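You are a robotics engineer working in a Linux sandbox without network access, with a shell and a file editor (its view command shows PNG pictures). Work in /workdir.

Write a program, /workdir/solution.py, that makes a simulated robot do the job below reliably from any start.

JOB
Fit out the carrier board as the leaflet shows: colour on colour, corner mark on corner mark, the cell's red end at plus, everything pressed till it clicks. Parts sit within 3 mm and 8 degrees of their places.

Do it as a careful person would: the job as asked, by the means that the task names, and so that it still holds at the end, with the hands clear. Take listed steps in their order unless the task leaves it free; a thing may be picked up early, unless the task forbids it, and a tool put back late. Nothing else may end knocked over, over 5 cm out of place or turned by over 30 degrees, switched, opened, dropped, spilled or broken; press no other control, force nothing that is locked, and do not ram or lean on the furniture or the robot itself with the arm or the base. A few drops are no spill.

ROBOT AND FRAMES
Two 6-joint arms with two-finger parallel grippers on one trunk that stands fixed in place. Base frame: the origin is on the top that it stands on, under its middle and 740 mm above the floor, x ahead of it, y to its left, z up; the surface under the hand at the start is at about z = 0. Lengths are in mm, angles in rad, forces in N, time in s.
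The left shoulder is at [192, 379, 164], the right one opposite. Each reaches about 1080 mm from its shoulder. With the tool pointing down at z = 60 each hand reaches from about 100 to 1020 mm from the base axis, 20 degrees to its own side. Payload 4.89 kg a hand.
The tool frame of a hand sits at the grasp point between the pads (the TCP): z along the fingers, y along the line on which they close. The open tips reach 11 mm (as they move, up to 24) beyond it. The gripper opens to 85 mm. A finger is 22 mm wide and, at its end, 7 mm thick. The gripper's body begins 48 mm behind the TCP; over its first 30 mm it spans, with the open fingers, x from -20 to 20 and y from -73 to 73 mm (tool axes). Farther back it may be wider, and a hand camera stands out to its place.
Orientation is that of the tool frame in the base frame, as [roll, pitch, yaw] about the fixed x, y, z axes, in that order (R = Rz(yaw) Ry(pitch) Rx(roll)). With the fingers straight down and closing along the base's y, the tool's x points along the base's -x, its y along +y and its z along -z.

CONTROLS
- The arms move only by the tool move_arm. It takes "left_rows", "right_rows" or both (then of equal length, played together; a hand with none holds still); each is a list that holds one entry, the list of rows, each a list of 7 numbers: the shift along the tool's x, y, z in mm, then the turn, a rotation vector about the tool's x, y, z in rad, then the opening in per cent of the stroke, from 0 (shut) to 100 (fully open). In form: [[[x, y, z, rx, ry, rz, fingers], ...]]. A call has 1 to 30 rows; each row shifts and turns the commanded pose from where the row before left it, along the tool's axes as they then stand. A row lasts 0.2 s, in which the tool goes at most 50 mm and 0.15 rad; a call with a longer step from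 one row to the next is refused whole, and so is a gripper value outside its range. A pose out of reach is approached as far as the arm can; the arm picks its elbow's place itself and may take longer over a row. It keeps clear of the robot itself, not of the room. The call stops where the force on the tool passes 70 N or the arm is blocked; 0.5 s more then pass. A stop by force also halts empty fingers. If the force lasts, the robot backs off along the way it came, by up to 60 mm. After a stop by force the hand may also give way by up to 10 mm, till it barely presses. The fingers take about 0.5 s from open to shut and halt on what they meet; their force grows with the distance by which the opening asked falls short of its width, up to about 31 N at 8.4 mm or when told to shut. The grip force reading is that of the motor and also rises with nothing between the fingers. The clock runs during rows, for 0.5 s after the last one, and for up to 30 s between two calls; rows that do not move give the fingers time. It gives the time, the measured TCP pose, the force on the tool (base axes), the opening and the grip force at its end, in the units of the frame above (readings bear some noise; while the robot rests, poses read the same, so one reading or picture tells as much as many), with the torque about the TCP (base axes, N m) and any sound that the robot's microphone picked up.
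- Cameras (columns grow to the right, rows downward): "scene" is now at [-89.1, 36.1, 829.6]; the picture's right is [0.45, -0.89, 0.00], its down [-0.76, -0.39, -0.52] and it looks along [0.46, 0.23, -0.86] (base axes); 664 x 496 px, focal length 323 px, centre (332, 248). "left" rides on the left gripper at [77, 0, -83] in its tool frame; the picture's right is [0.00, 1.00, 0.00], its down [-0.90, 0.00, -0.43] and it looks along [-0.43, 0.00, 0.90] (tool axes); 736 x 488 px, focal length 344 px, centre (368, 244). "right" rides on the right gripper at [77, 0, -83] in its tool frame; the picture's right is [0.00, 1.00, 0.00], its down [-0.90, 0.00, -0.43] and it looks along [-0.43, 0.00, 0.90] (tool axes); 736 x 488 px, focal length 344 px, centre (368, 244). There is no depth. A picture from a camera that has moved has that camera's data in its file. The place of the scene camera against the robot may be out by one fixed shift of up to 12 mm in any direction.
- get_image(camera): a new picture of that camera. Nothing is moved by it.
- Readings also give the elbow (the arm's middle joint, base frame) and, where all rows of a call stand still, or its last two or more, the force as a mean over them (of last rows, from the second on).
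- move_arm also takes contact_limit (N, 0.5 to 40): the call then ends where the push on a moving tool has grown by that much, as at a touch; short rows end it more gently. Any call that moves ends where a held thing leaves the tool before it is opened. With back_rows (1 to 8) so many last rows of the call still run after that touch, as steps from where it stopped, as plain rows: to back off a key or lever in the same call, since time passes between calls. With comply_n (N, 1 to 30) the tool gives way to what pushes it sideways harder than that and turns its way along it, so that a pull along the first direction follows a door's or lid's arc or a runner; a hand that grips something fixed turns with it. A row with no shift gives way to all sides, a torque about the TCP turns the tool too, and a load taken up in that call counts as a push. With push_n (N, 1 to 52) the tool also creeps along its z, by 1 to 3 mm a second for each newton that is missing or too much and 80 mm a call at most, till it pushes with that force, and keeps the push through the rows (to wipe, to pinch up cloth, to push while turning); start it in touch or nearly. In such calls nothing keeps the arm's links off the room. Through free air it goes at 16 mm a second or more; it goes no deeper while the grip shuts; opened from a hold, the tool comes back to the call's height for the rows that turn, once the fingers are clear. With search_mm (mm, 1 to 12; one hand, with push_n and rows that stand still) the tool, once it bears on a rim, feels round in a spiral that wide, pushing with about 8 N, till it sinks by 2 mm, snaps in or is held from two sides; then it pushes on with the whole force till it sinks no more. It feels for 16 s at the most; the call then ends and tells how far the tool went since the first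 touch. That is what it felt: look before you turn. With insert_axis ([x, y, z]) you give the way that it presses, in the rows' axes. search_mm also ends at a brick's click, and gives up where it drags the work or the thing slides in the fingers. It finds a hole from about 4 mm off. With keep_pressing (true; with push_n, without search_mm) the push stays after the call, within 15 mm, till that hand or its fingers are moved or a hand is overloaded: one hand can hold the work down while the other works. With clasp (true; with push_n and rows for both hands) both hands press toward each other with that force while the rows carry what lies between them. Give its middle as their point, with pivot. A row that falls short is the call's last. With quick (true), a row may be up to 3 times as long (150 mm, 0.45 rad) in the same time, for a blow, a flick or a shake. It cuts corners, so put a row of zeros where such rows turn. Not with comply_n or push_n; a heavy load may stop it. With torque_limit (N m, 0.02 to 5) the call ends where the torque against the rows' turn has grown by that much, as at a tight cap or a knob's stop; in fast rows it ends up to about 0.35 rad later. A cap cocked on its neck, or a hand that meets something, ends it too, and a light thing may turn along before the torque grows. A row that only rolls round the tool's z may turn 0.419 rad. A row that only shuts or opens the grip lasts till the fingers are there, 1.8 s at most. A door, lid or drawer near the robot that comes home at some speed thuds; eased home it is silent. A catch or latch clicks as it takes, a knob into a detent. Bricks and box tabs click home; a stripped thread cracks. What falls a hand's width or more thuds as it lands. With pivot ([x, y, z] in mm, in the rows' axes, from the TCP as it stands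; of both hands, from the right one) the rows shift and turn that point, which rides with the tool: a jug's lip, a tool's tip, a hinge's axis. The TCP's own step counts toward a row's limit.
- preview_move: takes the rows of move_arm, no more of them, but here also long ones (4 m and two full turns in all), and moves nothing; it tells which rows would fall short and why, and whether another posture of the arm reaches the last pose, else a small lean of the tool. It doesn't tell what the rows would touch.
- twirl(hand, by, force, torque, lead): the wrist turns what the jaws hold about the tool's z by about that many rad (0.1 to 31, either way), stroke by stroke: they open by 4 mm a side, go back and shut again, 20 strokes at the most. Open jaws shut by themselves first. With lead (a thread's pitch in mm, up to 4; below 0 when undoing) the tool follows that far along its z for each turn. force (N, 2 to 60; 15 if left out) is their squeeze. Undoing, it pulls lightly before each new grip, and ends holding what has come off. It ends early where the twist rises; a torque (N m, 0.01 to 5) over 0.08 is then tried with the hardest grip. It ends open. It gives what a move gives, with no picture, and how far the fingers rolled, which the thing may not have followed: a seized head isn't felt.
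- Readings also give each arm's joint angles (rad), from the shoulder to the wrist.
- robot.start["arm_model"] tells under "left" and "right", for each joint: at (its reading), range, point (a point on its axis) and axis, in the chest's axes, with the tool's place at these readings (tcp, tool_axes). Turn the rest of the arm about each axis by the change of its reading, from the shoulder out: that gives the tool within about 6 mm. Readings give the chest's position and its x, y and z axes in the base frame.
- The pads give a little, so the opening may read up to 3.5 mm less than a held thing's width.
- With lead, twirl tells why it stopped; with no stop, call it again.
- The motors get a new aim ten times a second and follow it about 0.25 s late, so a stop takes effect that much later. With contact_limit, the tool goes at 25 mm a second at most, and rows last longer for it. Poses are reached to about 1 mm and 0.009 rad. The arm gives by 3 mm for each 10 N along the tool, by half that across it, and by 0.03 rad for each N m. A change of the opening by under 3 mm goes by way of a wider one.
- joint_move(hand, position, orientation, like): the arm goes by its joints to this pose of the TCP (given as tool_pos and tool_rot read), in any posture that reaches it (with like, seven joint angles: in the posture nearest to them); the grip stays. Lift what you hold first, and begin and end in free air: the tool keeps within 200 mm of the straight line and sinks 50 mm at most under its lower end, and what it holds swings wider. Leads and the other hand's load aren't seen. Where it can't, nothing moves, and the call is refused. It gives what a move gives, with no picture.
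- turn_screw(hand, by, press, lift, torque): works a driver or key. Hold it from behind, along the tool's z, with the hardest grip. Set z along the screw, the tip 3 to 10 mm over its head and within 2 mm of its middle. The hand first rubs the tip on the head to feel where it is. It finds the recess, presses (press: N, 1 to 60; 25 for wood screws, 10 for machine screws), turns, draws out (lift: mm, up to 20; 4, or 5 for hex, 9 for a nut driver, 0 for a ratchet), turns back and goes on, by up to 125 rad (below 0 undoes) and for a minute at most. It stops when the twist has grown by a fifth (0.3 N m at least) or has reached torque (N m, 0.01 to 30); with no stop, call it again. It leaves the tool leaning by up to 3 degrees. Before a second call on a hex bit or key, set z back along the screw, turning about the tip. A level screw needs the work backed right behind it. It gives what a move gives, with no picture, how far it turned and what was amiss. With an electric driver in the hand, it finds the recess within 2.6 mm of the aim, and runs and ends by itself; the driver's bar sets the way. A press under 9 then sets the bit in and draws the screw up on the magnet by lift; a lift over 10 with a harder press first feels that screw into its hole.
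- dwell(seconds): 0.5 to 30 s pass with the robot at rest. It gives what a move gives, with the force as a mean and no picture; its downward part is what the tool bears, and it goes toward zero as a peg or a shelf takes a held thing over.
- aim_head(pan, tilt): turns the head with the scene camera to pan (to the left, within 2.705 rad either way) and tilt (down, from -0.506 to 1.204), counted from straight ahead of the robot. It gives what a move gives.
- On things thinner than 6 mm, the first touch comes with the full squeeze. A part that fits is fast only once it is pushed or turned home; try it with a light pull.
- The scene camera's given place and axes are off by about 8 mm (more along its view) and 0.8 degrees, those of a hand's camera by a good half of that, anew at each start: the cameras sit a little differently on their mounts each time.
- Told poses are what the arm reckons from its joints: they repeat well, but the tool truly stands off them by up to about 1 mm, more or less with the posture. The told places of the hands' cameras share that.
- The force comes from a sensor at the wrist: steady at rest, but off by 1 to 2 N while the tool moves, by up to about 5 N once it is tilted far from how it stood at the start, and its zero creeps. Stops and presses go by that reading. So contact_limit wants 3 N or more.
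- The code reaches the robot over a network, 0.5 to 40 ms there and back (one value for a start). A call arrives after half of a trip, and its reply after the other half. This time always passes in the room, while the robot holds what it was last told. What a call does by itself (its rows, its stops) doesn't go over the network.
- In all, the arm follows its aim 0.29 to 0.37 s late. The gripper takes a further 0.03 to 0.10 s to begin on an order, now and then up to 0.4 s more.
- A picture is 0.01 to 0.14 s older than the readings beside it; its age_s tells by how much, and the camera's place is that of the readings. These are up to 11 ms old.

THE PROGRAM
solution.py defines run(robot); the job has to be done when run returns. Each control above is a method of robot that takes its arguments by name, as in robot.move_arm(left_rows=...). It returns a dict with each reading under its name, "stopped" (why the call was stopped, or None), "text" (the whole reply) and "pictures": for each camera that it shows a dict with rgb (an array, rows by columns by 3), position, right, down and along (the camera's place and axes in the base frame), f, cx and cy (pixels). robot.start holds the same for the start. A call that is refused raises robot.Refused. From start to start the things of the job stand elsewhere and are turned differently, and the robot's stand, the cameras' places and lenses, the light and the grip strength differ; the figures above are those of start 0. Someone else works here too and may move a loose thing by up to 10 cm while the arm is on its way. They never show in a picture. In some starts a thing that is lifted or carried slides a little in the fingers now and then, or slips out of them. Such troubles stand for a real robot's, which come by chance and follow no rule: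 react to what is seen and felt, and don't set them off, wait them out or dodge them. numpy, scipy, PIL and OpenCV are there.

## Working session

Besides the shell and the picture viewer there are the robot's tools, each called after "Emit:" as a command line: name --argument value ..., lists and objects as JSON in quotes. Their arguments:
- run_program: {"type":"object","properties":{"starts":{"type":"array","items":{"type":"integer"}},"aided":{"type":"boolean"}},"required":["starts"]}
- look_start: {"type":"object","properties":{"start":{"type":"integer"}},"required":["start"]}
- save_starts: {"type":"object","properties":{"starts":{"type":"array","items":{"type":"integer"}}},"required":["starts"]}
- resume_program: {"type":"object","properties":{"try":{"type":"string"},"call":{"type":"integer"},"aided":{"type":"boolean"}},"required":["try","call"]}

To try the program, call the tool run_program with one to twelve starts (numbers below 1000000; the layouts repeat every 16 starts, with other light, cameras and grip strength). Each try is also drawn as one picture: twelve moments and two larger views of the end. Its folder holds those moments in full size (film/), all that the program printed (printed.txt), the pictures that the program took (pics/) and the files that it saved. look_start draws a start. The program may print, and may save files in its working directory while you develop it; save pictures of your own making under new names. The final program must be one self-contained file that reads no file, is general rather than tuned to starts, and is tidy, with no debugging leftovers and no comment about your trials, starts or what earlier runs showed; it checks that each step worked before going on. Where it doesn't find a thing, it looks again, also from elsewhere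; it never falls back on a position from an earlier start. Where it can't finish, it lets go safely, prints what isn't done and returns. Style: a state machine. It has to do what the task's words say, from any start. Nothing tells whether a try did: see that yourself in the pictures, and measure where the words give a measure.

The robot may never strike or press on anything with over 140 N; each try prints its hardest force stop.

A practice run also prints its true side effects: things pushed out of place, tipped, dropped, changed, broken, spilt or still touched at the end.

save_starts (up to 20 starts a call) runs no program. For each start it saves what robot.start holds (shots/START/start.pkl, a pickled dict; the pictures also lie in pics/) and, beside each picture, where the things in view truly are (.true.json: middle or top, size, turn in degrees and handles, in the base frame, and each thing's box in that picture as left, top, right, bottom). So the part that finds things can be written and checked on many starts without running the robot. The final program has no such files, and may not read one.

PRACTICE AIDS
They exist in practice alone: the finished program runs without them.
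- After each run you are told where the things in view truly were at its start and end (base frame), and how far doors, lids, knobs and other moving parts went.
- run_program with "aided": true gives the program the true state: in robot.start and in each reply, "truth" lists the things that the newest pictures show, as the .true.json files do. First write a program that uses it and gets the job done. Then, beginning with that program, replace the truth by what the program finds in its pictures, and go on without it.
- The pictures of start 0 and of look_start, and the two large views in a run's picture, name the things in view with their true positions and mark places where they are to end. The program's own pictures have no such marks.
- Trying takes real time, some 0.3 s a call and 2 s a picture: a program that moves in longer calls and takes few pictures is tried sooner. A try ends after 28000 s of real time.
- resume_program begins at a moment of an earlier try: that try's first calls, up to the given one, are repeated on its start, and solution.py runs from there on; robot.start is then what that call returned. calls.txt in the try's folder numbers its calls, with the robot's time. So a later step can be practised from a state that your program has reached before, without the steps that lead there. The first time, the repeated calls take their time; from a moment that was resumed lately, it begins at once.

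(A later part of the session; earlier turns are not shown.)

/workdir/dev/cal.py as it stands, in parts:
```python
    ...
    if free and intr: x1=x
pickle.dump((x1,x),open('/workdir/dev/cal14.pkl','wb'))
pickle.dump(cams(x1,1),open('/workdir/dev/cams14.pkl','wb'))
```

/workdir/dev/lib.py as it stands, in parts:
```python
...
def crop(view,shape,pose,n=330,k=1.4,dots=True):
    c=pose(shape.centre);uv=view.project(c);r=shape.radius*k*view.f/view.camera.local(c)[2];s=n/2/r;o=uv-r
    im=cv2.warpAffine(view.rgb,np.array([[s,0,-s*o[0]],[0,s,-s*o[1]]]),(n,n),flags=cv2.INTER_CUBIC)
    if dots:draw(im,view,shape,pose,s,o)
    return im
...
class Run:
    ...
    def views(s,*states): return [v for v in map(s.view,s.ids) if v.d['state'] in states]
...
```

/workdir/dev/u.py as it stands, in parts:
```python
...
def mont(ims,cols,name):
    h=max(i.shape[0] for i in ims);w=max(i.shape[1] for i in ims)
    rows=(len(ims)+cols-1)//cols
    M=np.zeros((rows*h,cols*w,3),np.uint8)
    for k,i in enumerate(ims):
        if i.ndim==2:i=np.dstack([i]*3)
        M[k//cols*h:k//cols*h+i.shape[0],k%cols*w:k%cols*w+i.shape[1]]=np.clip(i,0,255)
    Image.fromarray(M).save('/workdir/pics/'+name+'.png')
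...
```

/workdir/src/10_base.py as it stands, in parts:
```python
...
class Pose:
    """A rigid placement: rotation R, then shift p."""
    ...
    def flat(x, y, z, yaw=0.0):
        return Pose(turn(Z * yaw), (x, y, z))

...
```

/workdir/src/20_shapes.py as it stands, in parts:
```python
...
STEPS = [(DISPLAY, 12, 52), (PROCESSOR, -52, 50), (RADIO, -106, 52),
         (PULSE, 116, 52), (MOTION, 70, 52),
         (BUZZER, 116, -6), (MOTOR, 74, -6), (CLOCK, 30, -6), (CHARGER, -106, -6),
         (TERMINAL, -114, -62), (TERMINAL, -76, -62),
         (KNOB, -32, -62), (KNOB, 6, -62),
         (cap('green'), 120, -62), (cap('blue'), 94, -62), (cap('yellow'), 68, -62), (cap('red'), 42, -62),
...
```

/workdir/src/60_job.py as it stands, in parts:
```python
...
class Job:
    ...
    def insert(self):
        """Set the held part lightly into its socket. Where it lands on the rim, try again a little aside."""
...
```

```bash
cd /workdir; cat src/30_vision.py; cat dev/debug_tail.py; cat dev/lib.py; cat dev/sum.sh; cat dev/hook_comply.py dev/hook_map.py
```

```text
# ---------------------------------------------------------------------------------------------
# Vision
# ---------------------------------------------------------------------------------------------

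@dataclass
class Lens:
    """What has been learnt about a camera: how it sits on its mount, and its colour balance."""
    mount: Pose = Pose()
    balance: np.ndarray = field(default_factory=lambda: np.ones(3, np.float32))


class View:
    """A picture, with the place of the camera that took it."""

    def __init__(self, picture, lens):
        axes = np.column_stack([picture['right'], picture['down'], picture['along']])
        self.told = Pose(turn(rotvec(axes)), picture['position'])
        self.lens = lens
        self.rgb = np.ascontiguousarray(picture['rgb'], np.uint8)
        self.f = picture['f']
        self.middle = np.array([picture['cx'], picture['cy']]) - 0.5
        self.hidden = np.zeros(self.rgb.shape[:2], np.uint8)

    @property
    def camera(self):
        return self.told @ self.lens.mount

    def project(self, points):
        local = self.camera.local(points)
        return local[..., :2] / np.maximum(local[..., 2:], 1e-3) * self.f + self.middle

    def ground(self, pixels, z):
        """Where the lines of sight through these pixels meet the level z."""
        camera = self.camera
        rays = (np.asarray(pixels) - self.middle) / self.f @ camera.R[:, :2].T + camera.R[:, 2]
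        return camera.p + rays * (z - camera.p[2]) / np.minimum(rays[..., 2:], -1e-3)

    def shows(self, points, margin=4):
        """Which points lie within the picture and not behind the camera's own fingers."""
        size = np.array(self.hidden.shape[::-1])
        pixels = self.project(points)
        inside = ((pixels >= margin) & (pixels < size - 1 - margin)).all(-1)
        column, row = np.clip(pixels + 0.5, 0, size - 1).astype(int).T
        return inside & (self.hidden[row, column].T == 0)

    def hide(self, points):
        """Leave out the part of the picture that a thing with these points covers."""
        cv2.fillConvexPoly(self.hidden, cv2.convexHull(np.round(self.project(points)).astype(np.int32)), 1)

    def sample(self, pixels, blur=0.6):
        """The balanced colours at a 2-D array of pixel places."""
        pixels = np.clip(pixels, 0, np.array(self.hidden.shape[::-1]) - 1)
        low = np.maximum(pixels.min((0, 1)).astype(int) - 5, 0)
        high = pixels.max((0, 1)).astype(int) + 6
        image = cv2.GaussianBlur(self.rgb[low[1]:high[1], low[0]:high[0]] * self.lens.balance, (0, 0), blur)
        return cv2.remap(image, (pixels - low).astype(np.float32), None, cv2.INTER_LINEAR)


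def likeness(colours, paint):
    """How well colours match a paint, from 0 to 1, allowing for light, shade and sheen."""
    rgb, (_, least, most) = PAINT_RGB[paint], PAINTS[PAINT_NAMES[paint]]
    best = 0
    for sheen in (0, 0.25):
        tone = rgb + sheen * (rgb.max() - rgb)
        gain = np.clip(colours @ tone / (tone @ tone), least, most)
        miss = norm(colours - gain[..., None] * tone) / (7 + 0.1 * norm(colours))
        best = np.maximum(best, 1 / (1 + miss ** 4))
    return best


def contrast(change, colours):
    """A change of colour as the strength of an edge, from 0 to 1."""
    level = (change / (4 + 0.035 * norm(colours))) ** 2
    return level / (1 + level)


EDGE_BINS = 8


def evidence(shape, views, plane):
    """Maps over a level grid of points: edges by their heading, then the likeness to each paint."""
    total, count = 0.003, 0.01
    for view in views:
        pixels, seen = view.project(plane), view.shows(plane, 1)
        if not seen.any():
            continue
        coarser = np.median(norm(np.gradient(pixels, axis=1))[seen])
        patch = view.sample(pixels, np.clip(0.4 * coarser, 0.5, 6))
        gx, gy = (cv2.Sobel(patch, cv2.CV_32F, dx, 1 - dx, scale=0.125 / min(1, coarser)) for dx in (1, 0))
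        heading = 0.5 * np.arctan2(2 * dot(gx, gy), dot(gx, gx) - dot(gy, gy))
        strength = contrast(np.sqrt(dot(gx, gx) + dot(gy, gy)), patch)
        maps = [cv2.GaussianBlur(cv2.dilate(strength * np.cos(heading - k * PI / EDGE_BINS) ** 6, None), (0, 0), 0.8)
                for k in range(EDGE_BINS)]
        maps += [likeness(patch, paint) if paint in shape.paint else 0 * strength for paint in range(len(PAINTS))]
        total, count = total + np.array(maps) * seen, count + seen
    return (np.broadcast_to(total / count, (EDGE_BINS + len(PAINTS), *plane.shape[:2])) * 255).astype(np.uint8)


def search(shape, views, around, reach, rotations, keep=4):
    """Match templates of a shape that rests near a point, on its level. Gives the best (score, pose) pairs."""
    eye, middle = views[0].camera.p, around + Z * (shape.centre - shape.low)
    scale = shape.detail / shape.radius
    shifts, extent = int(np.ceil(reach * scale)), int(shape.detail * 1.6)
    span = np.arange(-shifts - extent, shifts + extent + 1) / scale
    plane = middle + grid(span, span)
    windows = sliding_window_view(evidence(shape, views, plane), (2 * shifts + 1,) * 2, axis=(1, 2))

    def on_plane(points, rotation):
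        rays = (points - shape.centre) @ rotation.T + middle - eye
        return (eye - middle + rays * (middle[2] - eye[2]) / rays[:, 2:])[:, :2] * scale

    found = []
    for rotation in rotations:
        edges, tangents, faces, paints = shape.template(int(np.argmax(Shape.SIDES @ ((eye - middle) @ rotation))))
        ahead, spots = np.split(on_plane(np.vstack([edges + tangents, edges, faces]), rotation), [len(edges)])
        along = ahead - spots[:len(edges)]
        bins = np.round(np.arctan2(along[:, 0], -along[:, 1]) * EDGE_BINS / PI).astype(int) % EDGE_BINS
        columns, rows = np.clip(np.round(spots).astype(int) + extent, 0, 2 * extent).T
        total = windows[np.concatenate([bins, EDGE_BINS + paints]), rows, columns].sum(0, dtype=np.uint16)
        row, column = divmod(int(total.argmax()), total.shape[1])
        found.append((total[row, column] / (510 * Shape.SAMPLES), rotation, plane[row + extent, column + extent]))

    best = []
    for score, rotation, spot in sorted(found, key=lambda item: -item[0]):
        if len(best) == keep:
            break
        if all(angle_between(shape, rotation, pose.R) > 0.6 for _, pose in best):
            level = around[2] - ((shape.points - shape.centre) @ rotation[2]).min()
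            centre = eye + (spot - eye) * (level - eye[2]) / (spot[2] - eye[2])
            best.append((score, Pose(rotation, centre - rotation @ shape.centre)))
    return best


def angle_between(shape, a, b):
    """The angle between two rotations of a shape; a round shape's spin does not count."""
    cosine = (np.trace(a.T @ b) - 1) / 2 if shape.axis is None else (a @ shape.axis) @ (b @ shape.axis)
    return np.arccos(np.clip(cosine, -1, 1))


def upright_rotations(shape):
    count = 1 if shape.axis is Z else int(2.4 * shape.detail)
    return turn(np.arange(count)[:, None] * Z * 2 * PI / count)


def all_rotations(shape):
    if shape.axis is not None:
        return np.array([swing(shape.axis, direction) for direction in sphere_points(500)])
    tilts = [swing(up, Z) for up in [*np.eye(3), *-np.eye(3), *sphere_points(90)]]
    return np.array([spin @ tilt for spin in turn(np.arange(30)[:, None] * Z * PI / 15) for tilt in tilts])


class Outline:
    """The edges of a shape that a view should show, to be matched with those in the picture."""

    def __init__(self, shape, pose, view, use=None):
        self.view = view
        index, across, ahead, behind = shape.visible_edges(pose.local(view.camera.p))
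        keep = view.shows(pose(shape.points[index]))
        if use is not None:
            keep &= use(pose(shape.points[index]))
        self.index, self.across, ahead, behind = index[keep], across[keep], ahead[keep], behind[keep]
        self.points, self.tangents = shape.points[self.index], shape.tangents[self.index]
        self.known = (ahead != behind) & (ahead != BACKGROUND) & (behind != BACKGROUND)
        self.change = unit(PAINT_RGB[ahead] - PAINT_RGB[behind])
        self.trust = np.where(ahead == behind, 0.3, 1.0)

    def match(self, pose, reach):
        """For each sample: its place, the pixels gained per mm of shift, the pixels to go, the edge's strength."""
        view, points = self.view, pose(self.points)
        if not len(points):
            return points, points, np.zeros(0), np.zeros(0)
        pixels = view.project(points)
        along = unit(view.project(pose(self.points + 0.1 * self.tangents)) - pixels)
        normal = along[:, ::-1] * [1, -1]
        normal *= np.sign(dot(normal, view.project(pose(self.points + 0.1 * self.across)) - pixels))[:, None]
        steps = np.arange(-np.ceil(2 * reach) - 3, np.ceil(2 * reach) + 4) / 2
        line = pixels[:, None] + steps[:, None] * normal[:, None]
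        lanes = np.split(view.sample(np.vstack([line + side * along[:, None] for side in (-1, 0, 1)])), 3)
        profile = sum(lanes) / 3
        change, steps = (profile[:, 4:] - profile[:, :-4]) / 2, steps[2:-2]
        size = np.where(self.known[:, None], np.maximum(dot(change, self.change[:, None]), 0), norm(change))
        before, here, after, steps = size[:, :-2], size[:, 1:-1], size[:, 2:], steps[1:-1]
        crosswise = here ** 2 / (here ** 2 + norm(lanes[2] - lanes[0])[:, 3:-3] ** 2 / 4 + 1e-6)
        strength = np.minimum(1, 1.6 * contrast(here, profile[:, 3:-3])) * crosswise ** 2
        strength *= (here >= before) & (here > after)
        pick = np.arange(len(points)), (strength * here ** 0.3 / (1 + (steps / reach) ** 2 * 2)).argmax(1)
        bend = np.maximum(2 * here[pick] - before[pick] - after[pick], 1e-6)
        miss = steps[pick[1]] + np.clip(0.25 * (after[pick] - before[pick]) / bend, -0.25, 0.25)
        camera = view.camera
        local = camera.local(points)
        gain = np.column_stack([normal, -dot(normal, local[:, :2]) / local[:, 2]]) * view.f / local[:, 2:]
        return points, gain @ camera.R.T, miss, strength[pick]

    def equations(self, pose, reach):
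        """The matches as weighted equations: places, gains and pixels to go."""
        points, gain, miss, strength = self.match(pose, reach)
        weight = np.sqrt(self.trust * strength) / (1 + (miss / (0.45 * reach)) ** 2)
        return points, gain * weight[:, None], miss * weight

    def support(self, pose):
        """How well the picture bears out the outline all round, from 0 to 1."""
        points, _, miss, strength = self.match(pose, 2)
        if len(points) < 10:
            return 0.0
        right, down = (self.view.project(points) - self.view.project(points.mean(0))).T
        sectors = self.trust * np.maximum(0, np.cos(np.arctan2(down, right) - np.arange(8)[:, None] * PI / 4)) ** 4
        shares = sectors @ (strength / (1 + (miss / 1.2) ** 4)) / (sectors.sum(1) + 0.3)
        return np.exp(np.average(np.log(shares + 0.02), weights=np.minimum(1, sectors.sum(1))))


def slack(shift, rotation, axes=np.eye(3)):
    """How far a fit may leave its first guess: spreads along and about the given axes, as weights."""
    spread = np.concatenate([np.broadcast_to(shift, 3), np.broadcast_to(rotation, 3)])
    return np.kron(np.eye(2), axes.T) / spread[:, None]


FREE = slack(10, 0.5)
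RESTING = slack((10, 10, 1), (0.05, 0.05, 0.5))
UPRIGHT = slack((10, 10, 3), (1e-4, 1e-4, 0.5))
SLIDING = slack((30, 30, 1e-3), (1e-5, 1e-5, 0.5))


def refine(shape, guess, views, freedom, reaches=(6, 3, 2), use=None):
    """Move a pose till the shape's edges lie on those in the pictures."""
    pose = guess
    for reach in reaches:
        outlines = [Outline(shape, pose, view, use) for view in views]
        for _ in range(3):
            centre = pose(shape.centre)
            rows = [freedom]
            misses = [freedom @ np.concatenate([guess(shape.centre) - centre, rotvec(guess.R @ pose.R.T)])]
            for outline in outlines:
                points, gain, miss = outline.equations(pose, reach)
                rows.append(np.hstack([gain, np.cross(points - centre, gain)]))
                misses.append(miss)
            step = np.linalg.lstsq(np.vstack(rows), np.concatenate(misses), rcond=None)[0]
            pose = pose.turned(turn(step[3:]), centre).shifted(step[:3])
    return pose


def paint_match(shape, pose, view):
    """How well a picture shows each of the shape's paints in its place, from 0 to 1."""
    eye = pose.local(view.camera.p)
    span = np.linspace(-1, 1, 44) * shape.radius
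    targets = shape.centre + grid(span, span).reshape(-1, 3) @ swing(Z, unit(eye - shape.centre)).T
    paints = shape.cast(eye, targets)[1]
    seen = (paints != BACKGROUND) & view.shows(pose(targets))
    if not seen.any():
        return 0.0
    colours, paints = view.sample(view.project(pose(targets[seen]))[None])[0], paints[seen]
    present, areas = np.unique(paints, return_counts=True)
    main = present[areas.argmax()]
    light = np.median(norm(colours[paints == main]))
    matches = []
    for paint in present:
        match = likeness(colours[paints == paint], paint)
        if paint != main and PAINT_NAMES[paint] in ('white', 'black'):
            ratio = (norm(colours[paints == paint]) + 10) / (light + 10)
            match = np.clip((ratio if PAINT_NAMES[paint] == 'white' else 1 / ratio) * 4 - 4, 0, 1) * (0.5 + match / 2)
        matches.append(match.mean())
    return float(np.exp(np.average(np.log(np.add(matches, 0.1)), weights=areas ** 0.5)) - 0.1)


def agreement(shape, pose, views):
    """How well pictures bear out a pose, from 0 to 1: edges where they should be, paints as they should be."""
    return float(np.mean([Outline(shape, pose, view).support(pose) * paint_match(shape, pose, view) for view in views]))


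def best_fit(shape, views, guesses, freedom, reaches=(6, 3, 2)):
    """Refine each guess. Gives the agreement and the pose of the best."""
    poses = [refine(shape, guess, views, freedom, reaches) for guess in guesses]
    return max(((agreement(shape, pose, views), pose) for pose in poses), key=lambda fit: fit[0])


def sweep(shape, views, spots, reach, keep, facing=-1.0):
    """Search for a large upright thing round many spots. Gives the likeliest poses.

    Its y axis has to point away from the robot by a cosine of at least facing.
    """
    rotations = upright_rotations(shape)
    found = [search(shape, views, spot, reach, rotations[rotations[:, :, 1] @ unit(spot) >= facing], 1)[0]
             for spot in spots]
    nudges = turn(np.linspace(-0.15, 0.15, 13)[:, None] * Z)
    return [search(shape, views, pose(shape.centre) * (1, 1, 0), reach / 2, nudges @ pose.R, 1)[0][1]
            for _, pose in sorted(found, key=lambda hit: -hit[0])[:keep]]


def neutral_balance(colours):
    """Gains that turn the typical one of these colours into a neutral grey."""
    colours = colours[(colours.max(1) < 250) & (colours.min(1) > 20)].astype(np.float32)
    return np.median(colours.mean(1, keepdims=True) / colours, 0) if len(colours) else np.ones(3, np.float32)




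# ======== development wrapper (not part of the final program) ========
import pickle as _pk, sys as _sys, time as _time, traceback as _tb
_LOG = open('log.txt', 'w')
_S = dict(t=0.0, n=0, truth={}, state='', job=None, last=[])
_NAMES = {'blue disp':'display','black pro':'processor','teal radi':'radio','red pulse':'pulse sensor','purple mo':'motion sensor','grey buzz':'buzzer','orange vi':'motor','yellow cl':'clock','white cha':'charger','green ter':'terminal block','knurled s':'knob','green but':'green cap','blue butt':'blue cap','yellow bu':'yellow cap','red butto':'red cap','blue lith':'cell'}
np.set_printoptions(precision=1, suppress=True, linewidth=200)
def _log(*a):
    _LOG.write(' '.join(str(x) for x in a) + '\n'); _LOG.flush()
_print = print
def print(*a):
    _log('PRINT', *a)
    if not str(a[0]).startswith('Not done'): _print(f"[{_S['n']}]", *[str(x)[:110] for x in a])
def _fmt(v):
    if isinstance(v, Pose): return f'<{v.p} y{np.degrees(v.yaw):.1f} t{np.degrees(v.tilt):.1f}>'
    if isinstance(v, (float, np.floating)): return f'{v:.2f}'
    if isinstance(v, Sighting): return f'{v.kind.name}:{v.score:.2f}{_fmt(v.pose)}'
    return str(v)
def _err(kind, pose):
    c = pose(kind.shape.centre)
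    ts = [t for t in _S['last'] if _NAMES.get(t['name'][:9]) == kind.name]
    if not ts: return 'truth?'
    t = min(ts, key=lambda t: norm(c - t['centre']))
    low = pose(kind.shape.points)[:, 2].min()
    return f"ERR {np.append((c - t['centre'])[:2], low - t['foot_top_z'][0])} yaw {np.degrees(wrap(pose.yaw - np.radians(t['yaw']))) if kind.shape.axis is not Z else 0:.1f} tt {t['tilt']}"
class _Proxy:
    def __init__(s, r): s.r = r; s.start = r.start; s.Refused = r.Refused
    def __getattr__(s, name):
        def call(**kw):
            d = getattr(s.r, name)(**kw); _S['n'] += 1; _S['t'] = d.get('t', _S['t'])
            if name == 'move_arm':
                side = 'left' if 'left_rows' in kw else 'right'; rows = kw[side + '_rows'][0]
                odd = [l[:170] for l in d['text'].split('\n') if not l.startswith(('left_', 'right_', 'chest', 'head', 't:', 'left joints', 'right joints', 'stops so far'))]
                _log(f"   {_S['n']} {side[0]} n{len(rows)}", np.array(d[side + '_tool_pos']), 'F', np.array(d[side + '_force']), f"w{d[side + '_grip_width']:.1f}/{rows[-1][6] * .85:.1f} g{d[side + '_grip_force']:.0f}", {k: v for k, v in kw.items() if 'rows' not in k and 'axis' not in k} or '', *odd)
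            elif name == 'get_image':
                _S['last'] = d.get('truth') or []; _log(f"   {_S['n']} picture {kw['camera']}")
            return d
        return call
_view = Workspace.view
def _logview(self, picture, lens, arm=None):
    v = _view(self, picture, lens, arm); j = _S['job']
    _pk.dump(dict(picture={**picture, 'rgb': cv2.imencode('.jpg', picture['rgb'], [cv2.IMWRITE_JPEG_QUALITY, 98, cv2.IMWRITE_JPEG_SAMPLING_FACTOR, cv2.IMWRITE_JPEG_SAMPLING_FACTOR_444])[1]}, side=arm.side if arm else 'scene', hidden=v.hidden[::4, ::4].copy(), truth=_S['last'], state=_S['state'],
                  step=STEPS.index(j.step) if j.step else None, fitted=[STEPS.index(s) for s in j.table.fitted], tool=arm and (arm.pose.R, arm.pose.p), width=arm and arm.width, held=j.held and (j.held.R, j.held.p),
                  board=j.table.board and (j.table.board.R, j.table.board.p)), open(f"v{_S['n']:04d}.pkl", 'wb'))
    return v
Workspace.view = _logview
def _save(j):
    P = lambda p: p and (p.R, p.p)
    _pk.dump(dict(lens={a.side: (a.lens.mount.R, a.lens.mount.p, a.lens.balance) for a in j.workspace.arms}, leaflet=P(j.table.leaflet), board=P(j.table.board), trays=[P(t) for t in j.table.trays]), open('world.pkl', 'wb'))
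def _wrap(name):
    f = getattr(Job, name)
    def g(self):
        _S['state'] = name; t0 = _time.process_time(); loc = {}
        _log(f"{name} [{self.kind.name if self.kind else ''}] t={_S['t']}")
        def tracer(frame, event, arg):
            if frame.f_code is not f.__code__: return None
            frame.f_trace_lines = False
            def ret(frame, event, arg):
                if event == 'return': loc.update(frame.f_locals)
                return ret
            _sys.settrace(lambda *a: None)
            return ret
        _sys.settrace(tracer)
        try: return f(self)
        finally:
            _sys.settrace(None)
            out = [f'{k}={_fmt(loc[k])}' for k in ('score', 'pose', 'rise', 'short', 'slid', 'foot') if k in loc]
            if name in ('pick', 'align', 'check_seat') and 'part' in loc: out += [_fmt(loc['part']), _err(self.kind, loc['part'])]
            if name == 'align' and self.held: out += ['moved', self.held(self.kind.shape.centre) - self.plan.grasp.hand.inverse(self.kind.shape.centre), np.degrees(rotvec(self.held.R @ self.plan.grasp.hand.R)), 'home', _fmt(self.home)]
            if name == 'inspect': out += [_fmt(self.sighting), _err(self.kind, self.sighting.pose), 'near', [f'{s.kind.name}:{s.score:.2f}' for s in self.table.sightings if s is not self.sighting and norm(s.centre - self.sighting.centre) < 80]]
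            if name == 'choose_grasp' and self.plan: p = self.plan; out += [p.arm.side, 'direct' if p.direct else 'ROUND', f'cost {p.cost:.1f} w{p.grasp.width} open {p.opening} lean {np.degrees(p.grasp.lean):.0f}', p.grasp.hand.inverse(Z * self.kind.hold) - Z * finger_reach(p.grasp.width), _fmt(p.goal)]
            if name == 'learn_cameras': out += [_fmt(self.table.board)] + [(a.lens.mount.p, rotvec(a.lens.mount.R) * 1000, a.lens.balance * 100) for a in self.workspace.arms]
            if name == 'map_table': out += [_fmt(self.table.leaflet), *map(_fmt, self.table.trays)] + ['\n      ' + _fmt(s) for s in sorted(self.table.sightings, key=lambda s: -s.score)[:30]]
            if name in ('learn_cameras', 'map_table'): _save(self)
            _log(f' ={name}', *out, f'cpu {_time.process_time() - t0:.1f}')
    g.__name__ = name
    setattr(Job, name, g)
for _n, _f in list(vars(Job).items()):
    if callable(_f) and _f.__code__.co_argcount == 1 and _n not in ('run', 'holding', 'further_views', 'listen_anew'): _wrap(_n)
#HOOK
def run(robot):
    t0 = _time.time()
    _S['job'] = job = Job(_Proxy(robot))
    try: job.run()
    except Exception: _log(_tb.format_exc()); _print(_tb.format_exc()[-700:])
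    _print('fitted', len(job.table.fitted), 'calls', _S['n'], 'sim', _S['t'], 'real', round(_time.time() - t0), 'cpu', round(_time.process_time()))
import glob,pickle,sys,time
for f in sorted(glob.glob('/workdir/src/[0-9]*.py')): exec(compile(open(f).read(),f,'exec'),globals())
from u import mont
def draw(im,view,shape,pose,s=1,o=(0,0),col=(0,255,0)):
    ol=Outline(shape,pose,view)
    for q,t in zip(view.project(pose(ol.points)),ol.trust):
        q=(q-o)*s;cv2.circle(im,(int(round(q[0])),int(round(q[1]))),1,col if t>.5 else (255,0,255),-1)
def crop(view,shape,pose,n=330,k=1.4,dots=True):
    c=pose(shape.centre);uv=view.project(c);r=shape.radius*k*view.f/view.camera.local(c)[2];s=n/2/r;o=uv-r
    im=cv2.warpAffine(view.rgb,np.array([[s,0,-s*o[0]],[0,s,-s*o[1]]]),(n,n),flags=cv2.INTER_CUBIC)
    if dots:draw(im,view,shape,pose,s,o)
    return im
KINDS=list(dict.fromkeys(k for k,_,_ in STEPS))
NAMES={'blue disp':'display','black pro':'processor','teal radi':'radio','red pulse':'pulse sensor','purple mo':'motion sensor','grey buzz':'buzzer','orange vi':'motor','yellow cl':'clock','white cha':'charger','green ter':'terminal block','knurled s':'knob','green but':'green cap','blue butt':'blue cap','yellow bu':'yellow cap','red butto':'red cap','blue lith':'cell'}
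def kind_of(t):
    n=NAMES.get(t['name'][:9]);return next((k for k in KINDS if k.name==n),None)
import os
class Run:
    def __init__(s,name):
        s.dir=glob.glob(f'/workdir/runs/{name}*')[0]
        w=pickle.load(open(s.dir+'/world.pkl','rb')) if os.path.exists(s.dir+'/world.pkl') else dict(lens={},leaflet=None,board=None,trays=[])
        s.lens={k:Lens() for k in ('left','right','scene')}
        for k,(R,p,b) in w['lens'].items(): s.lens[k]=Lens(Pose(R,p),b)
        P=lambda q:q and Pose(*q)
        s.leaflet,s.board,s.trays=P(w['leaflet']),P(w['board']),[P(t) for t in w['trays']]
        s.ids=sorted(int(f[-8:-4]) for f in glob.glob(s.dir+'/v*.pkl'))
    def raw(s,n): return pickle.load(open(f'{s.dir}/v{n:04d}.pkl','rb'))
    def view(s,n):
        d=s.raw(n);pic=dict(d['picture'],rgb=cv2.imdecode(d['picture']['rgb'],1))
        v=View(pic,s.lens[d['side']]);v.hidden=cv2.resize(d['hidden'],v.hidden.shape[::-1],interpolation=cv2.INTER_NEAREST)
        d.pop('picture');v.d=d;v.n=n;return v
    def views(s,*states): return [v for v in map(s.view,s.ids) if v.d['state'] in states]
def true_pose(t):
    k=kind_of(t);p=Pose.flat(0,0,0,np.radians(t['yaw']))
    return Pose(p.R,np.append((np.array(t['centre'])-p(k.shape.centre))[:2],t['foot_top_z'][0]))
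#!/bin/sh
grep -v '^   \|^[a-z_]* \[' /workdir/runs/$1*/log.txt | grep -v '=find_part\|=next_step\|=carry\|=recover\|=finish' | sed 's/ cpu [0-9.]*$//; s/  */ /g' | cut -c1-${2:-200}
_init = Job.__init__
def _i(self, r):
    _init(self, r)
    if r.start['truth'][0]['centre'][0] > 350: EXTRA['comply_n'] = 2
Job.__init__ = _i
_init = Job.__init__
def _i(self, r):
    _init(self, r); self.waiting = [STEPS[i] for i in (3, 0, 9, 11, 13, 17)]
Job.__init__ = _i
Arm.settle = lambda s, g: None
_align = Job.align
def align(self):
    self.arm.grip(0)
    return _align(self)
Job.align = align
def insert(self):
    arm, kind = self.arm, self.kind
    seated = self.home @ self.held.inverse
    B = self.table.board.R
    top = kind.entry - kind.seat + 3
    offs = [(0, 0)] + [o for d in (0.7, 1.4, 2.1) for o in ((d, 0), (-d, 0), (0, d), (0, -d))]
    for dx, dy in offs:
        g = seated.shifted(B @ (dx, dy, 0))
        arm.follow([arm.pose.shifted(Z * 6), g.shifted(Z * (top + 6)), g.shifted(Z * top)], rest=1)
        z = arm.force; at = (arm.pose.p - seated.p) @ B; yaw = np.degrees(rotvec(arm.pose.R @ seated.R.T))
        arm.slide(arm.pose.shifted(Z * (max(2.0, top - 8) - top)), 1.0, contact_limit=5)
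        _log('MAP', kind.name, (dx, dy), at[:2], yaw, '->', (arm.pose.p - seated.p) @ B + Z * kind.seat, 'F', (arm.force - z) @ B, 'snap' in arm.reading['text'])
    arm.follow([arm.pose.shifted(Z * 6), seated.shifted(Z * 25)], rest=1)
    _align(self)
    seated = self.home @ self.held.inverse
    for f in (kind.push,):
        arm.follow([arm.pose], rest=8, push_n=f)
        _log('MAP push', kind.name, (arm.pose.p - seated.p) @ B + Z * kind.seat, arm.force)
    self.clicked = arm.clicked
    self.let_go()
    return self.check_seat
Job.insert = insert
```

```bash
cd /workdir; for r in 015_start1 015_start14; do echo == $r; grep -v '^   \|^[a-z_]* \[' runs/$r/log.txt | grep '=insert\|=check_seat\|PRINT' | sed 's/ cpu [0-9.]*$//; s/  */ /g' | cut -c1-130 | head -120; done 2>&1 | head -5; ls runs | tail -5
```

```text
== 015_start1
 =insert foot=5.21
 =check_seat score=0.71 <[433. -70.3 24.2] y-89.1 t3.3> ERR [-1.4 -0.2 -0.1] yaw -0.1 tt 3
 =check_seat score=0.71 <[432.9 -70.4 18.6] y-88.8 t0.6> ERR [-1.1 -0.4 0.4] yaw 0.2 tt 0
PRINT align: the board is not where it was
012_start3
013_start1
014_start1
015_start1
015_start14
```

```bash
cd /workdir; cat > dev/press.sh <<'EOF'
#!/bin/sh
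# per part: insert foot, press calls
awk '/^(insert|press|check_seat) \[/{st=$1; nm=$2 $3} /^ =insert/{print nm, $2} /^   /&&st=="press"&&/push_n/{s=$0; gsub(/  +/," ",s); print "    " substr(s,1,130)} /^ =check_seat/{s=$0; gsub(/  +/," ",s); sub(/cpu.*/,"",s); print "      " substr(s,13,110)} /^PRINT/{print substr($0,1,90)}' /workdir/runs/$1/log.txt
EOF
chmod +x dev/press.sh; dev/press.sh 015_start1 | head -130
```

```text
[display]t=146.5 foot=5.21
       score=0.71 <[433. -70.3 24.2] y-89.1 t3.3> ERR [-1.4 -0.2 -0.1] yaw -0.1 tt 3 
     51 l n6 [434.2 -70.2 55. ] F [-3.5 2.3 25.4] w0.0/0.0 g12 {'push_n': 28.0, 'comply_n': 2} heard: snap
       score=0.71 <[432.9 -70.4 18.6] y-88.8 t0.6> ERR [-1.1 -0.4 0.4] yaw 0.2 tt 0 
PRINT align: the board is not where it was
[processor]t=215.6 foot=6.40
       score=0.60 <[429.3 -6.6 26.5] y-89.5 t4.7> ERR [-2.1 -0.5 1.5] yaw -0.5 tt 4 
     90 l n6 [428.3 -6.8 54.9] F [ 0.7 -0.9 17.6] w0.0/0.0 g12 {'push_n': 28.0, 'comply_n': 2} heard: snap
       score=0.60 <[429.5 -6.7 20.4] y-89.4 t3.7> ERR [-1.1 -0.6 -0.3] yaw -0.4 tt 0 
[radio]t=262.2 foot=5.89
       score=0.65 <[430.5 47.5 26.6] y-88.8 t6.0> ERR [-1.9 -0.5 1.9] yaw 0.2 tt 6 
     114 l n6 [429.5 47.2 54.9] F [ 0.1 -1.4 16.1] w0.0/0.0 g12 {'push_n': 28.0, 'comply_n': 2} heard: snap
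       score=0.71 <[431. 47.5 19.1] y-89.1 t0.9> ERR [-1.1 -0.4 -0.2] yaw -0.1 tt 0 
[pulsesensor] foot=5.41
       score=0.30 <[ 436.6 -173.8 21.8] y-89.3 t3.5> ERR [-1. 0.2 2. ] yaw -0.3 tt 24 
     139 r n6 [ 435.4 -173.8 54. ] F [-3.6 -3.2 22.1] w0.0/0.0 g12 {'push_n': 28.0, 'comply_n': 2} heard: snap
       score=0.33 <[ 436.8 -173.9 18.5] y-88.7 t2.6> ERR [ 0.1 0.1 -0.1] yaw 0.3 tt 0 
[motionsensor] foot=4.92
       score=0.26 <[ 433.5 -128.8 22. ] y-88.9 t3.7> ERR [-3.1 -0.6 3.2] yaw 0.1 tt 28 
[motionsensor] foot=6.04
       score=0.11 <[ 435.6 -127.7 18.7] y-89.0 t1.3> ERR [-1.2 0.3 1.5] yaw -0.0 tt 35 
PRINT pick: the fingers closed to 17.5 mm on a part of 22 mm
PRINT pick: the fingers closed to 19.6 mm on a part of 24 mm
[motionsensor] foot=5.64
       score=0.39 <[ 435.7 -128.3 24.6] y-89.3 t5.5> ERR [-1.2 0.2 2.5] yaw -0.3 tt 16 
     224 r n6 [ 435.1 -129.2 53.4] F [-3.3 -3. 20.5] w0.0/0.0 g12 {'push_n': 28.0, 'comply_n': 2} heard: snap
       score=0.75 <[ 436. -127.9 19.2] y-89.2 t0.7> ERR [-0. 0.1 0.1] yaw -0.2 tt 1 
[buzzer]t=527.8 foot=4.58
       score=0.12 <[ 377.2 -174.8 25.3] y-89.0 t3.1> ERR [ 2.9 -0.3 6.7] yaw 0.0 tt 35 
PRINT pick: the fingers closed to 17.8 mm on a part of 22 mm
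[buzzer]t=595.0 foot=6.13
       score=0.23 <[ 379.1 -174.7 23.5] y-89.5 t1.7> ERR [-3. 0. 5.2] yaw 0.5 tt 36 
PRINT pick: the fingers closed to 18.9 mm on a part of 22 mm
[buzzer]t=655.3 foot=5.50
       score=0.25 <[ 379. -175. 24.7] y-89.2 t0.9> ERR [-2.1 0.2 3.5] yaw -0.2 tt 20 
PRINT pick: the fingers closed to 17.8 mm on a part of 22 mm
PRINT pick: the fingers closed to 17.1 mm on a part of 22 mm
[buzzer]t=738.2 foot=5.43
       score=0.13 <[ 378.2 -174.8 25.5] y-89.0 t2.2> ERR [-4.4 0.2 7.2] yaw -1.0 tt 38 
PRINT The buzzer is given up.
[motor]t=781.7 foot=6.31
       score=0.55 <[ 377.3 -132.9 27. ] y-89.5 t5.1> ERR [-1.1 0.2 2.8] yaw -0.5 tt 5 
     365 r n6 [ 375.7 -133.3 55.8] F [-0.3 -0.3 15.8] w0.0/0.0 g12 {'push_n': 28.0, 'comply_n': 2} heard: snap
       score=0.69 <[ 378. -132.7 19.1] y-89.3 t0.7> ERR [-0.1 0.3 1. ] yaw -0.3 tt 1 
[clock]t=827.3 foot=5.24
       score=0.55 <[377.9 -88.8 24. ] y-88.8 t9.4> ERR [ 1.8 0.3 -0.9] yaw 0.2 tt 7 
     389 r n6 [380.4 -89.2 54.5] F [-1. -2.6 25.3] w0.0/0.0 g12 {'push_n': 28.0, 'comply_n': 2}
       score=0.66 <[376.4 -88.8 20. ] y-89.0 t9.5> ERR [0.5 0.3 0.2] yaw 0.0 tt 11 
     395 r n6 [376.5 -88.8 53.4] F [-3.4 -1.2 33.7] w0.0/0.0 g13 {'push_n': 36.0, 'comply_n': 2} heard: snap
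       score=0.58 <[377.4 -88.8 17.9] y-89.4 t2.1> ERR [ 0.7 0.2 -0.6] yaw -0.4 tt 0 
[charger]t=876.4 foot=9.10
       score=0.40 <[375.2 47.3 25.2] y-89.2 t2.7> ERR [-0.1 3.4 -0.5] yaw -1.2 tt 0 
     432 r n6 [375.5 48.3 60.8] F [ 0.5 -1.1 26.4] w0.0/0.0 g12 {'push_n': 28.0, 'comply_n': 2}
       score=0.30 <[375.7 47.1 21.9] y-89.5 t5.9> ERR [ 2. 4.4 -4.7] yaw -0.5 tt 0 
     438 r n6 [376.1 48.3 59.2] F [-0.9 -2.1 33.3] w0.0/0.0 g17 {'push_n': 36.0, 'comply_n': 2}
       score=0.20 <[375.1 47. 18.6] y-89.5 t3.1> ERR [ 4.1 6.4 -7.1] yaw -0.5 tt 0 
     448 r n6 [376.1 48.8 51.1] F [-0.2 -0.7 42. ] w0.0/0.0 g12 {'push_n': 44.0, 'comply_n': 2}
       score=0.10 <[374.8 46.8 20.9] y-89.0 t6.4> ERR [ 7. 11.5 0.3] yaw -2.0 tt 0 
PRINT pick: the fingers closed to 26.9 mm on a part of 32 mm
[charger]t=977.6 foot=5.96
       score=0.52 <[374.9 47.3 23.9] y-89.3 t3.4> ERR [ 1.5 0.4 -1.1] yaw -0.3 tt 1 
     488 r n6 [376.9 46.9 55.4] F [-0.8 -3.8 27.2] w0.0/0.0 g12 {'push_n': 28.0, 'comply_n': 2}
       score=0.67 <[373.8 47.8 20.5] y-89.3 t9.1> ERR [0.8 0.7 1.5] yaw -1.3 tt 12 
     494 r n6 [373.7 47.9 53.4] F [-3.8 0.1 27.1] w0.0/0.0 g12 {'push_n': 36.0, 'comply_n': 2} heard: snap
       score=0.63 <[374.9 47.5 18.3] y-88.9 t1.6> ERR [ 0.9 0.3 -0.1] yaw -0.9 tt 0 
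[terminalblock] foot=1.42
       score=0.71 <[319. 54.8 20.3] y-88.8 t2.0> ERR [ 1. 0.4 -0. ] yaw -179.8 tt 0 
     517 r n6 [319.4 54.4 62.1] F [-1.6 -1.2 15.9] w0.0/0.0 g13 {'push_n': 15.0, 'comply_n': 2} heard: snap
       score=0.76 <[319. 54.7 19.2] y-89.0 t1.8> ERR [ 0.9 0.4 -0.1] yaw -180.0 tt 0 
[terminalblock] foot=1.66
       score=0.81 <[317.7 16. 20.4] y-89.1 t0.3> ERR [-1.3 -0. 0.4] yaw 179.9 tt 0 
     543 l n6 [317.9 15.5 62.5] F [-0.1 2.3 15.7] w0.0/0.0 g12 {'push_n': 15.0, 'comply_n': 2} heard: snap
       score=0.79 <[318. 15.6 19.2] y-89.2 t1.7> ERR [-1.2 -0.2 -0.1] yaw 179.8 tt 0 
[knob]t=1152.2 foot=7.32
       score=0.75 <[320.5 -27.4 26.3] y-89.1 t1.2> ERR [0.3 0.6 0.2] yaw 0.0 tt 0 
     567 r n6 [320.9 -27.4 65. ] F [-1.4 0.7 9. ] w0.0/0.0 g12 {'push_n': 11.0, 'comply_n': 2} heard: snap
       score=0.77 <[320.3 -27.5 25. ] y-89.1 t0.9> ERR [ 0.2 0.5 -0.2] yaw 0.0 tt 0 
[knob]t=1193.2 foot=7.57
       score=0.76 <[321.2 -65.5 26.5] y-89.1 t1.1> ERR [1.1 0.6 0.3] yaw 0.0 tt 0 
     590 r n6 [320.8 -65.3 64.9] F [-2.4 -0.3 11.3] w0.0/0.0 g12 {'push_n': 11.0, 'comply_n': 2} heard: snap
       score=0.78 <[321. -65.5 25.2] y-89.1 t0.9> ERR [0.9 0.6 0.1] yaw 0.0 tt 0 
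[greencap] foot=5.07
       score=0.69 <[ 322.7 -179.6 22.9] y-89.1 t0.4> ERR [ 0.7 0.3 -1.2] yaw 0.0 tt 0 
     613 r n6 [ 322.9 -179.2 56.3] F [-1.6 -0.3 14.6] w0.0/0.0 g12 {'push_n': 15.0, 'comply_n': 2} heard: snap
       score=0.65 <[ 322.7 -179.5 22.1] y-89.1 t1.1> truth? 
[bluecap] foot=5.03
       score=0.50 <[ 322.5 -153.3 22.9] y-89.2 t0.5> ERR [ 0.5 0.7 -1.2] yaw 0.0 tt 0 
     636 r n6 [ 323. -152.9 56.3] F [ 0.3 -0.1 14.7] w0.0/0.0 g12 {'push_n': 15.0, 'comply_n': 2} heard: snap
       score=0.54 <[ 322.5 -153.3 21.5] y-89.1 t0.7> ERR [ 0.5 0.7 -1.6] yaw 0.0 tt 0 
[yellowcap] foot=4.53
       score=0.58 <[ 322.2 -127.3 23. ] y-89.2 t0.6> ERR [ 0.2 0.6 -1. ] yaw 0.0 tt 0 
     659 r n6 [ 322.2 -127.4 56.5] F [-0.3 -1. 14.3] w0.0/0.0 g12 {'push_n': 15.0, 'comply_n': 2} heard: snap
       score=0.67 <[ 322.2 -127.4 22.1] y-89.1 t1.5> ERR [ 1.1 0.5 -1.1] yaw 0.0 tt 0 
[redcap] foot=4.77
       score=0.42 <[ 319.6 -102.2 23.8] y-89.2 t0.5> ERR [-1.4 -0.2 -0.3] yaw 0.0 tt 0 
     684 l n6 [ 320.2 -102.8 56.1] F [ 1. -0.3 15.6] w0.0/0.0 g12 {'push_n': 15.0, 'comply_n': 2} heard: snap
       score=0.39 <[ 319.6 -101.9 22.8] y-89.2 t0.9> ERR [-1.4 0.2 -0.4] yaw 0.0 tt 0 
[cell]t=1431.7 foot=10.17
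       score=0.72 <[376.3 -20.5 27.7] y-89.2 t2.0> truth? 
     710 r n6 [377. -20.3 59.6] F [-3.7 -3.4 24.4] w0.0/0.0 g12 {'push_n': 25.0, 'comply_n': 2} heard: snap
       score=0.68 <[376.3 -20.7 22. ] y-89.3 t0.9> truth? 
PRINT Not done: the buzzer is not in its place.
```

```bash
cd /workdir; grep -n -A22 '^choose_grasp \[buzzer' runs/015_start1/log.txt | head -64 | sed 's/  */ /g' | cut -c1-190; cat > /tmp/a.py <<'EOF'
import sys;sys.path.insert(0,'/workdir/dev')
from lib import *
r=Run('015_start1')
ims=[]
for v in r.views('check_seat'):
    if v.d['step'] in (3,4,5) :
        k,x,y=STEPS[v.d['step']]
        B=Pose(*v.d['board'])
        im=crop(v,k.shape,B@Pose.flat(x,y,5),n=300,k=1.9,dots=False)
        cv2.putText(im,str(v.n),(5,20),0,.6,(255,255,0),2);ims.append(im)
mont(ims[:12],4,'a')
EOF
python /tmp/a.py
```

```text
457:choose_grasp [buzzer] t=505.5
458- =choose_grasp left direct cost 0.8 w22.0 open 30.0 lean 0 [ 0. 0. -5.] <[116. -6. 0.4] y0.0 t0.0> cpu 0.2
459-pick [buzzer] t=505.5
460- 232 l n13 [331.8 145.4 77.5] F [ 0. -0.9 -0.5] w30.1/30.0 g0 
461- 233 picture left
462- 234 l n3 [331.3 145.2 54.6] F [ 0.1 -1.1 0.1] w30.1/30.0 g0 
463- 235 l n9 [331.8 144.8 32.1] F [ 0. -0.8 0.1] w30.1/30.0 g0 {'contact_limit': 5}
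464- 236 l n3 [331.8 144.8 31.9] F [-0.1 -1. 0.2] w22.0/17.0 g11 
465- =pick score=0.79 <[331.8 145. 3.8] y35.4 t0.0> ERR [-1.2 -0. -0.2] yaw -0.6 tt 0 cpu 0.2
466-carry [buzzer] t=516.8
467- 237 l n6 [331.7 144.9 76. ] F [ 0.4 -1.1 -1. ] w22.0/17.0 g10 
468- 238 r n18 [ 295.8 -663.9 223.1] F [-0.9 -0.9 0.2] w50.0/50.0 g0 
469- 239 l n20 [ 379.3 -174.7 76.5] F [-0.2 -0.9 -0.7] w22.0/17.0 g11 
470- =carry cpu 0.1
471-align [buzzer] t=527.8
472- 240 picture left
473- =align score=0.71 <[ 377.5 -174.6 47.8] y-88.7 t1.4> ERR [-2.3 0.3 -1.4] yaw -0.7 tt 1 moved [-1.5 -0. -0. ] [-0. -1.1 0. ] home <[ 376.6 -175.3 19. ] y-89.1 t0.0> cpu 0.8
474-insert [buzzer] t=527.8
475- 241 l n4 [ 378.2 -175.8 59.8] F [ 0.1 -0.5 0. ] w22.0/17.0 g11 
476- 242 l n9 [ 378.5 -175.1 51.9] F [ 0. -0.9 0.5] w22.0/17.0 g11 {'contact_limit': 4} stopped in row 9 (left hand): the force on the tool changed by as much as was asked; the commanded pos
477- 243 l n3 [ 378.5 -175.1 51.8] F [ 0. -0.7 -0.1] w28.0/28.0 g0 
478- 244 l n6 [ 378.4 -175.5 96.5] F [ 0.1 -1. -0.8] w28.0/28.0 g0 
479- =insert foot=4.58 cpu 0.0
--
492:choose_grasp [buzzer] t=549.3
493- =choose_grasp right direct cost 4.3 w22.0 open 30.0 lean 0 [ 7.5 0. -1.8] <[116. -6. 0.4] y0.0 t0.0> cpu 4.2
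494-pick [buzzer] t=549.3
495- 251 r n11 [ 367. -174.7 100.5] F [-2.8 -1.9 0.2] w30.1/30.0 g0 
496- 252 picture right
497- 253 r n4 [ 366.9 -174.7 76.2] F [-3. -2.8 0. ] w30.1/30.0 g0 
498- 254 r n9 [ 366.6 -175.6 53.9] F [-3.2 -1.9 0.6] w30.1/30.0 g0 {'contact_limit': 5}
499- 255 r n3 [ 366.5 -175.4 55.1] F [-6. -3.5 2.1] w17.8/17.0 g2 
500- 256 r n3 [ 366.9 -175.5 54.2] F [-3.4 -2.4 0.1] w29.7/30.0 g0 
501- =pick score=0.86 <[ 379.4 -175. 24.2] y-89.3 t35.8> ERR [-0.1 0. 1.1] yaw -0.3 tt 35 cpu 0.2
502-PRINT pick: the fingers closed to 17.8 mm on a part of 22 mm
503-recover [buzzer] t=568.1
504- 257 r n3 [ 366.6 -175.3 80.2] F [-3.7 -2. 0.2] w29.7/30.0 g0 
505- =recover cpu 0.0
506-find_part [buzzer] t=569.4
507- =find_part cpu 0.0
508-inspect [buzzer] t=569.4
509- 258 r n8 [ 403.3 -120.5 108.1] F [-1.2 -1.3 0.3] w29.7/30.0 g0 
510- 259 picture right
511- 260 r n7 [ 403. -228.5 107.9] F [-0.9 -0.9 0.3] w29.7/30.0 g0 
512- 261 picture right
513- =inspect buzzer:0.78<[ 380.7 -175. 23.2] y-91.1 t28.3> ERR [1.2 0.8 1.4] yaw -0.1 tt 27 near [] cpu 4.4
514:choose_grasp [buzzer] t=574.0
515- =choose_grasp right direct cost 5.8 w22.0 open 30.0 lean 12 [13. -0. -3.2] <[116. -6. 0.4] y0.0 t0.0> cpu 4.7
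516-pick [buzzer] t=574.0
517- 262 r n10 [ 383.8 -168.2 100.2] F [-1.6 -2.1 0.1] w29.7/30.0 g0 
518- 263 picture right
519- 264 r n3 [ 383.2 -170.6 77.1] F [-2. -2. 0.6] w29.7/30.0 g0 
520- 265 r n9 [ 383. -172.6 54.9] F [-2.2 -1.7 0.6] w29.7/30.0 g0 {'contact_limit': 5}
521- 266 r n3 [ 383. -172.5 54.9] F [-1.6 -1.8 0.8] w22.0/17.0 g11 
522- =pick score=0.90 <[ 380.3 -175.1 23.2] y-91.2 t28.3> ERR [0.8 0.6 1.4] yaw -0.2 tt 27 cpu 0.1
523-carry [buzzer] t=591.0
524- 267 r n4 [ 382.7 -172.1 85.7] F [-2. -1.7 -0.2] w22.0/17.0 g11 
525- 268 r n9 [ 393.9 -175.3 75.1] F [-0.9 -0.6 1. ] w22.0/17.0 g11 
526- =carry cpu 0.0
527-align [buzzer] t=595.0
528- 269 picture right
529- =align score=0.81 <[ 376.6 -175.4 47.7] y-89.6 t0.4> ERR [0.7 0.6 0.7] yaw 0.4 tt 2 moved [ 0.1 -0.1 0. ] [-0.1 0.2 0. ] home <[ 378.9 -175. 18.7] y-89.2 t0.0> cpu 0.8
530-insert [buzzer] t=595.0
531- 270 r n4 [ 396.2 -174. 57.9] F [-0.4 -0.7 0.4] w22.0/17.0 g10 
```

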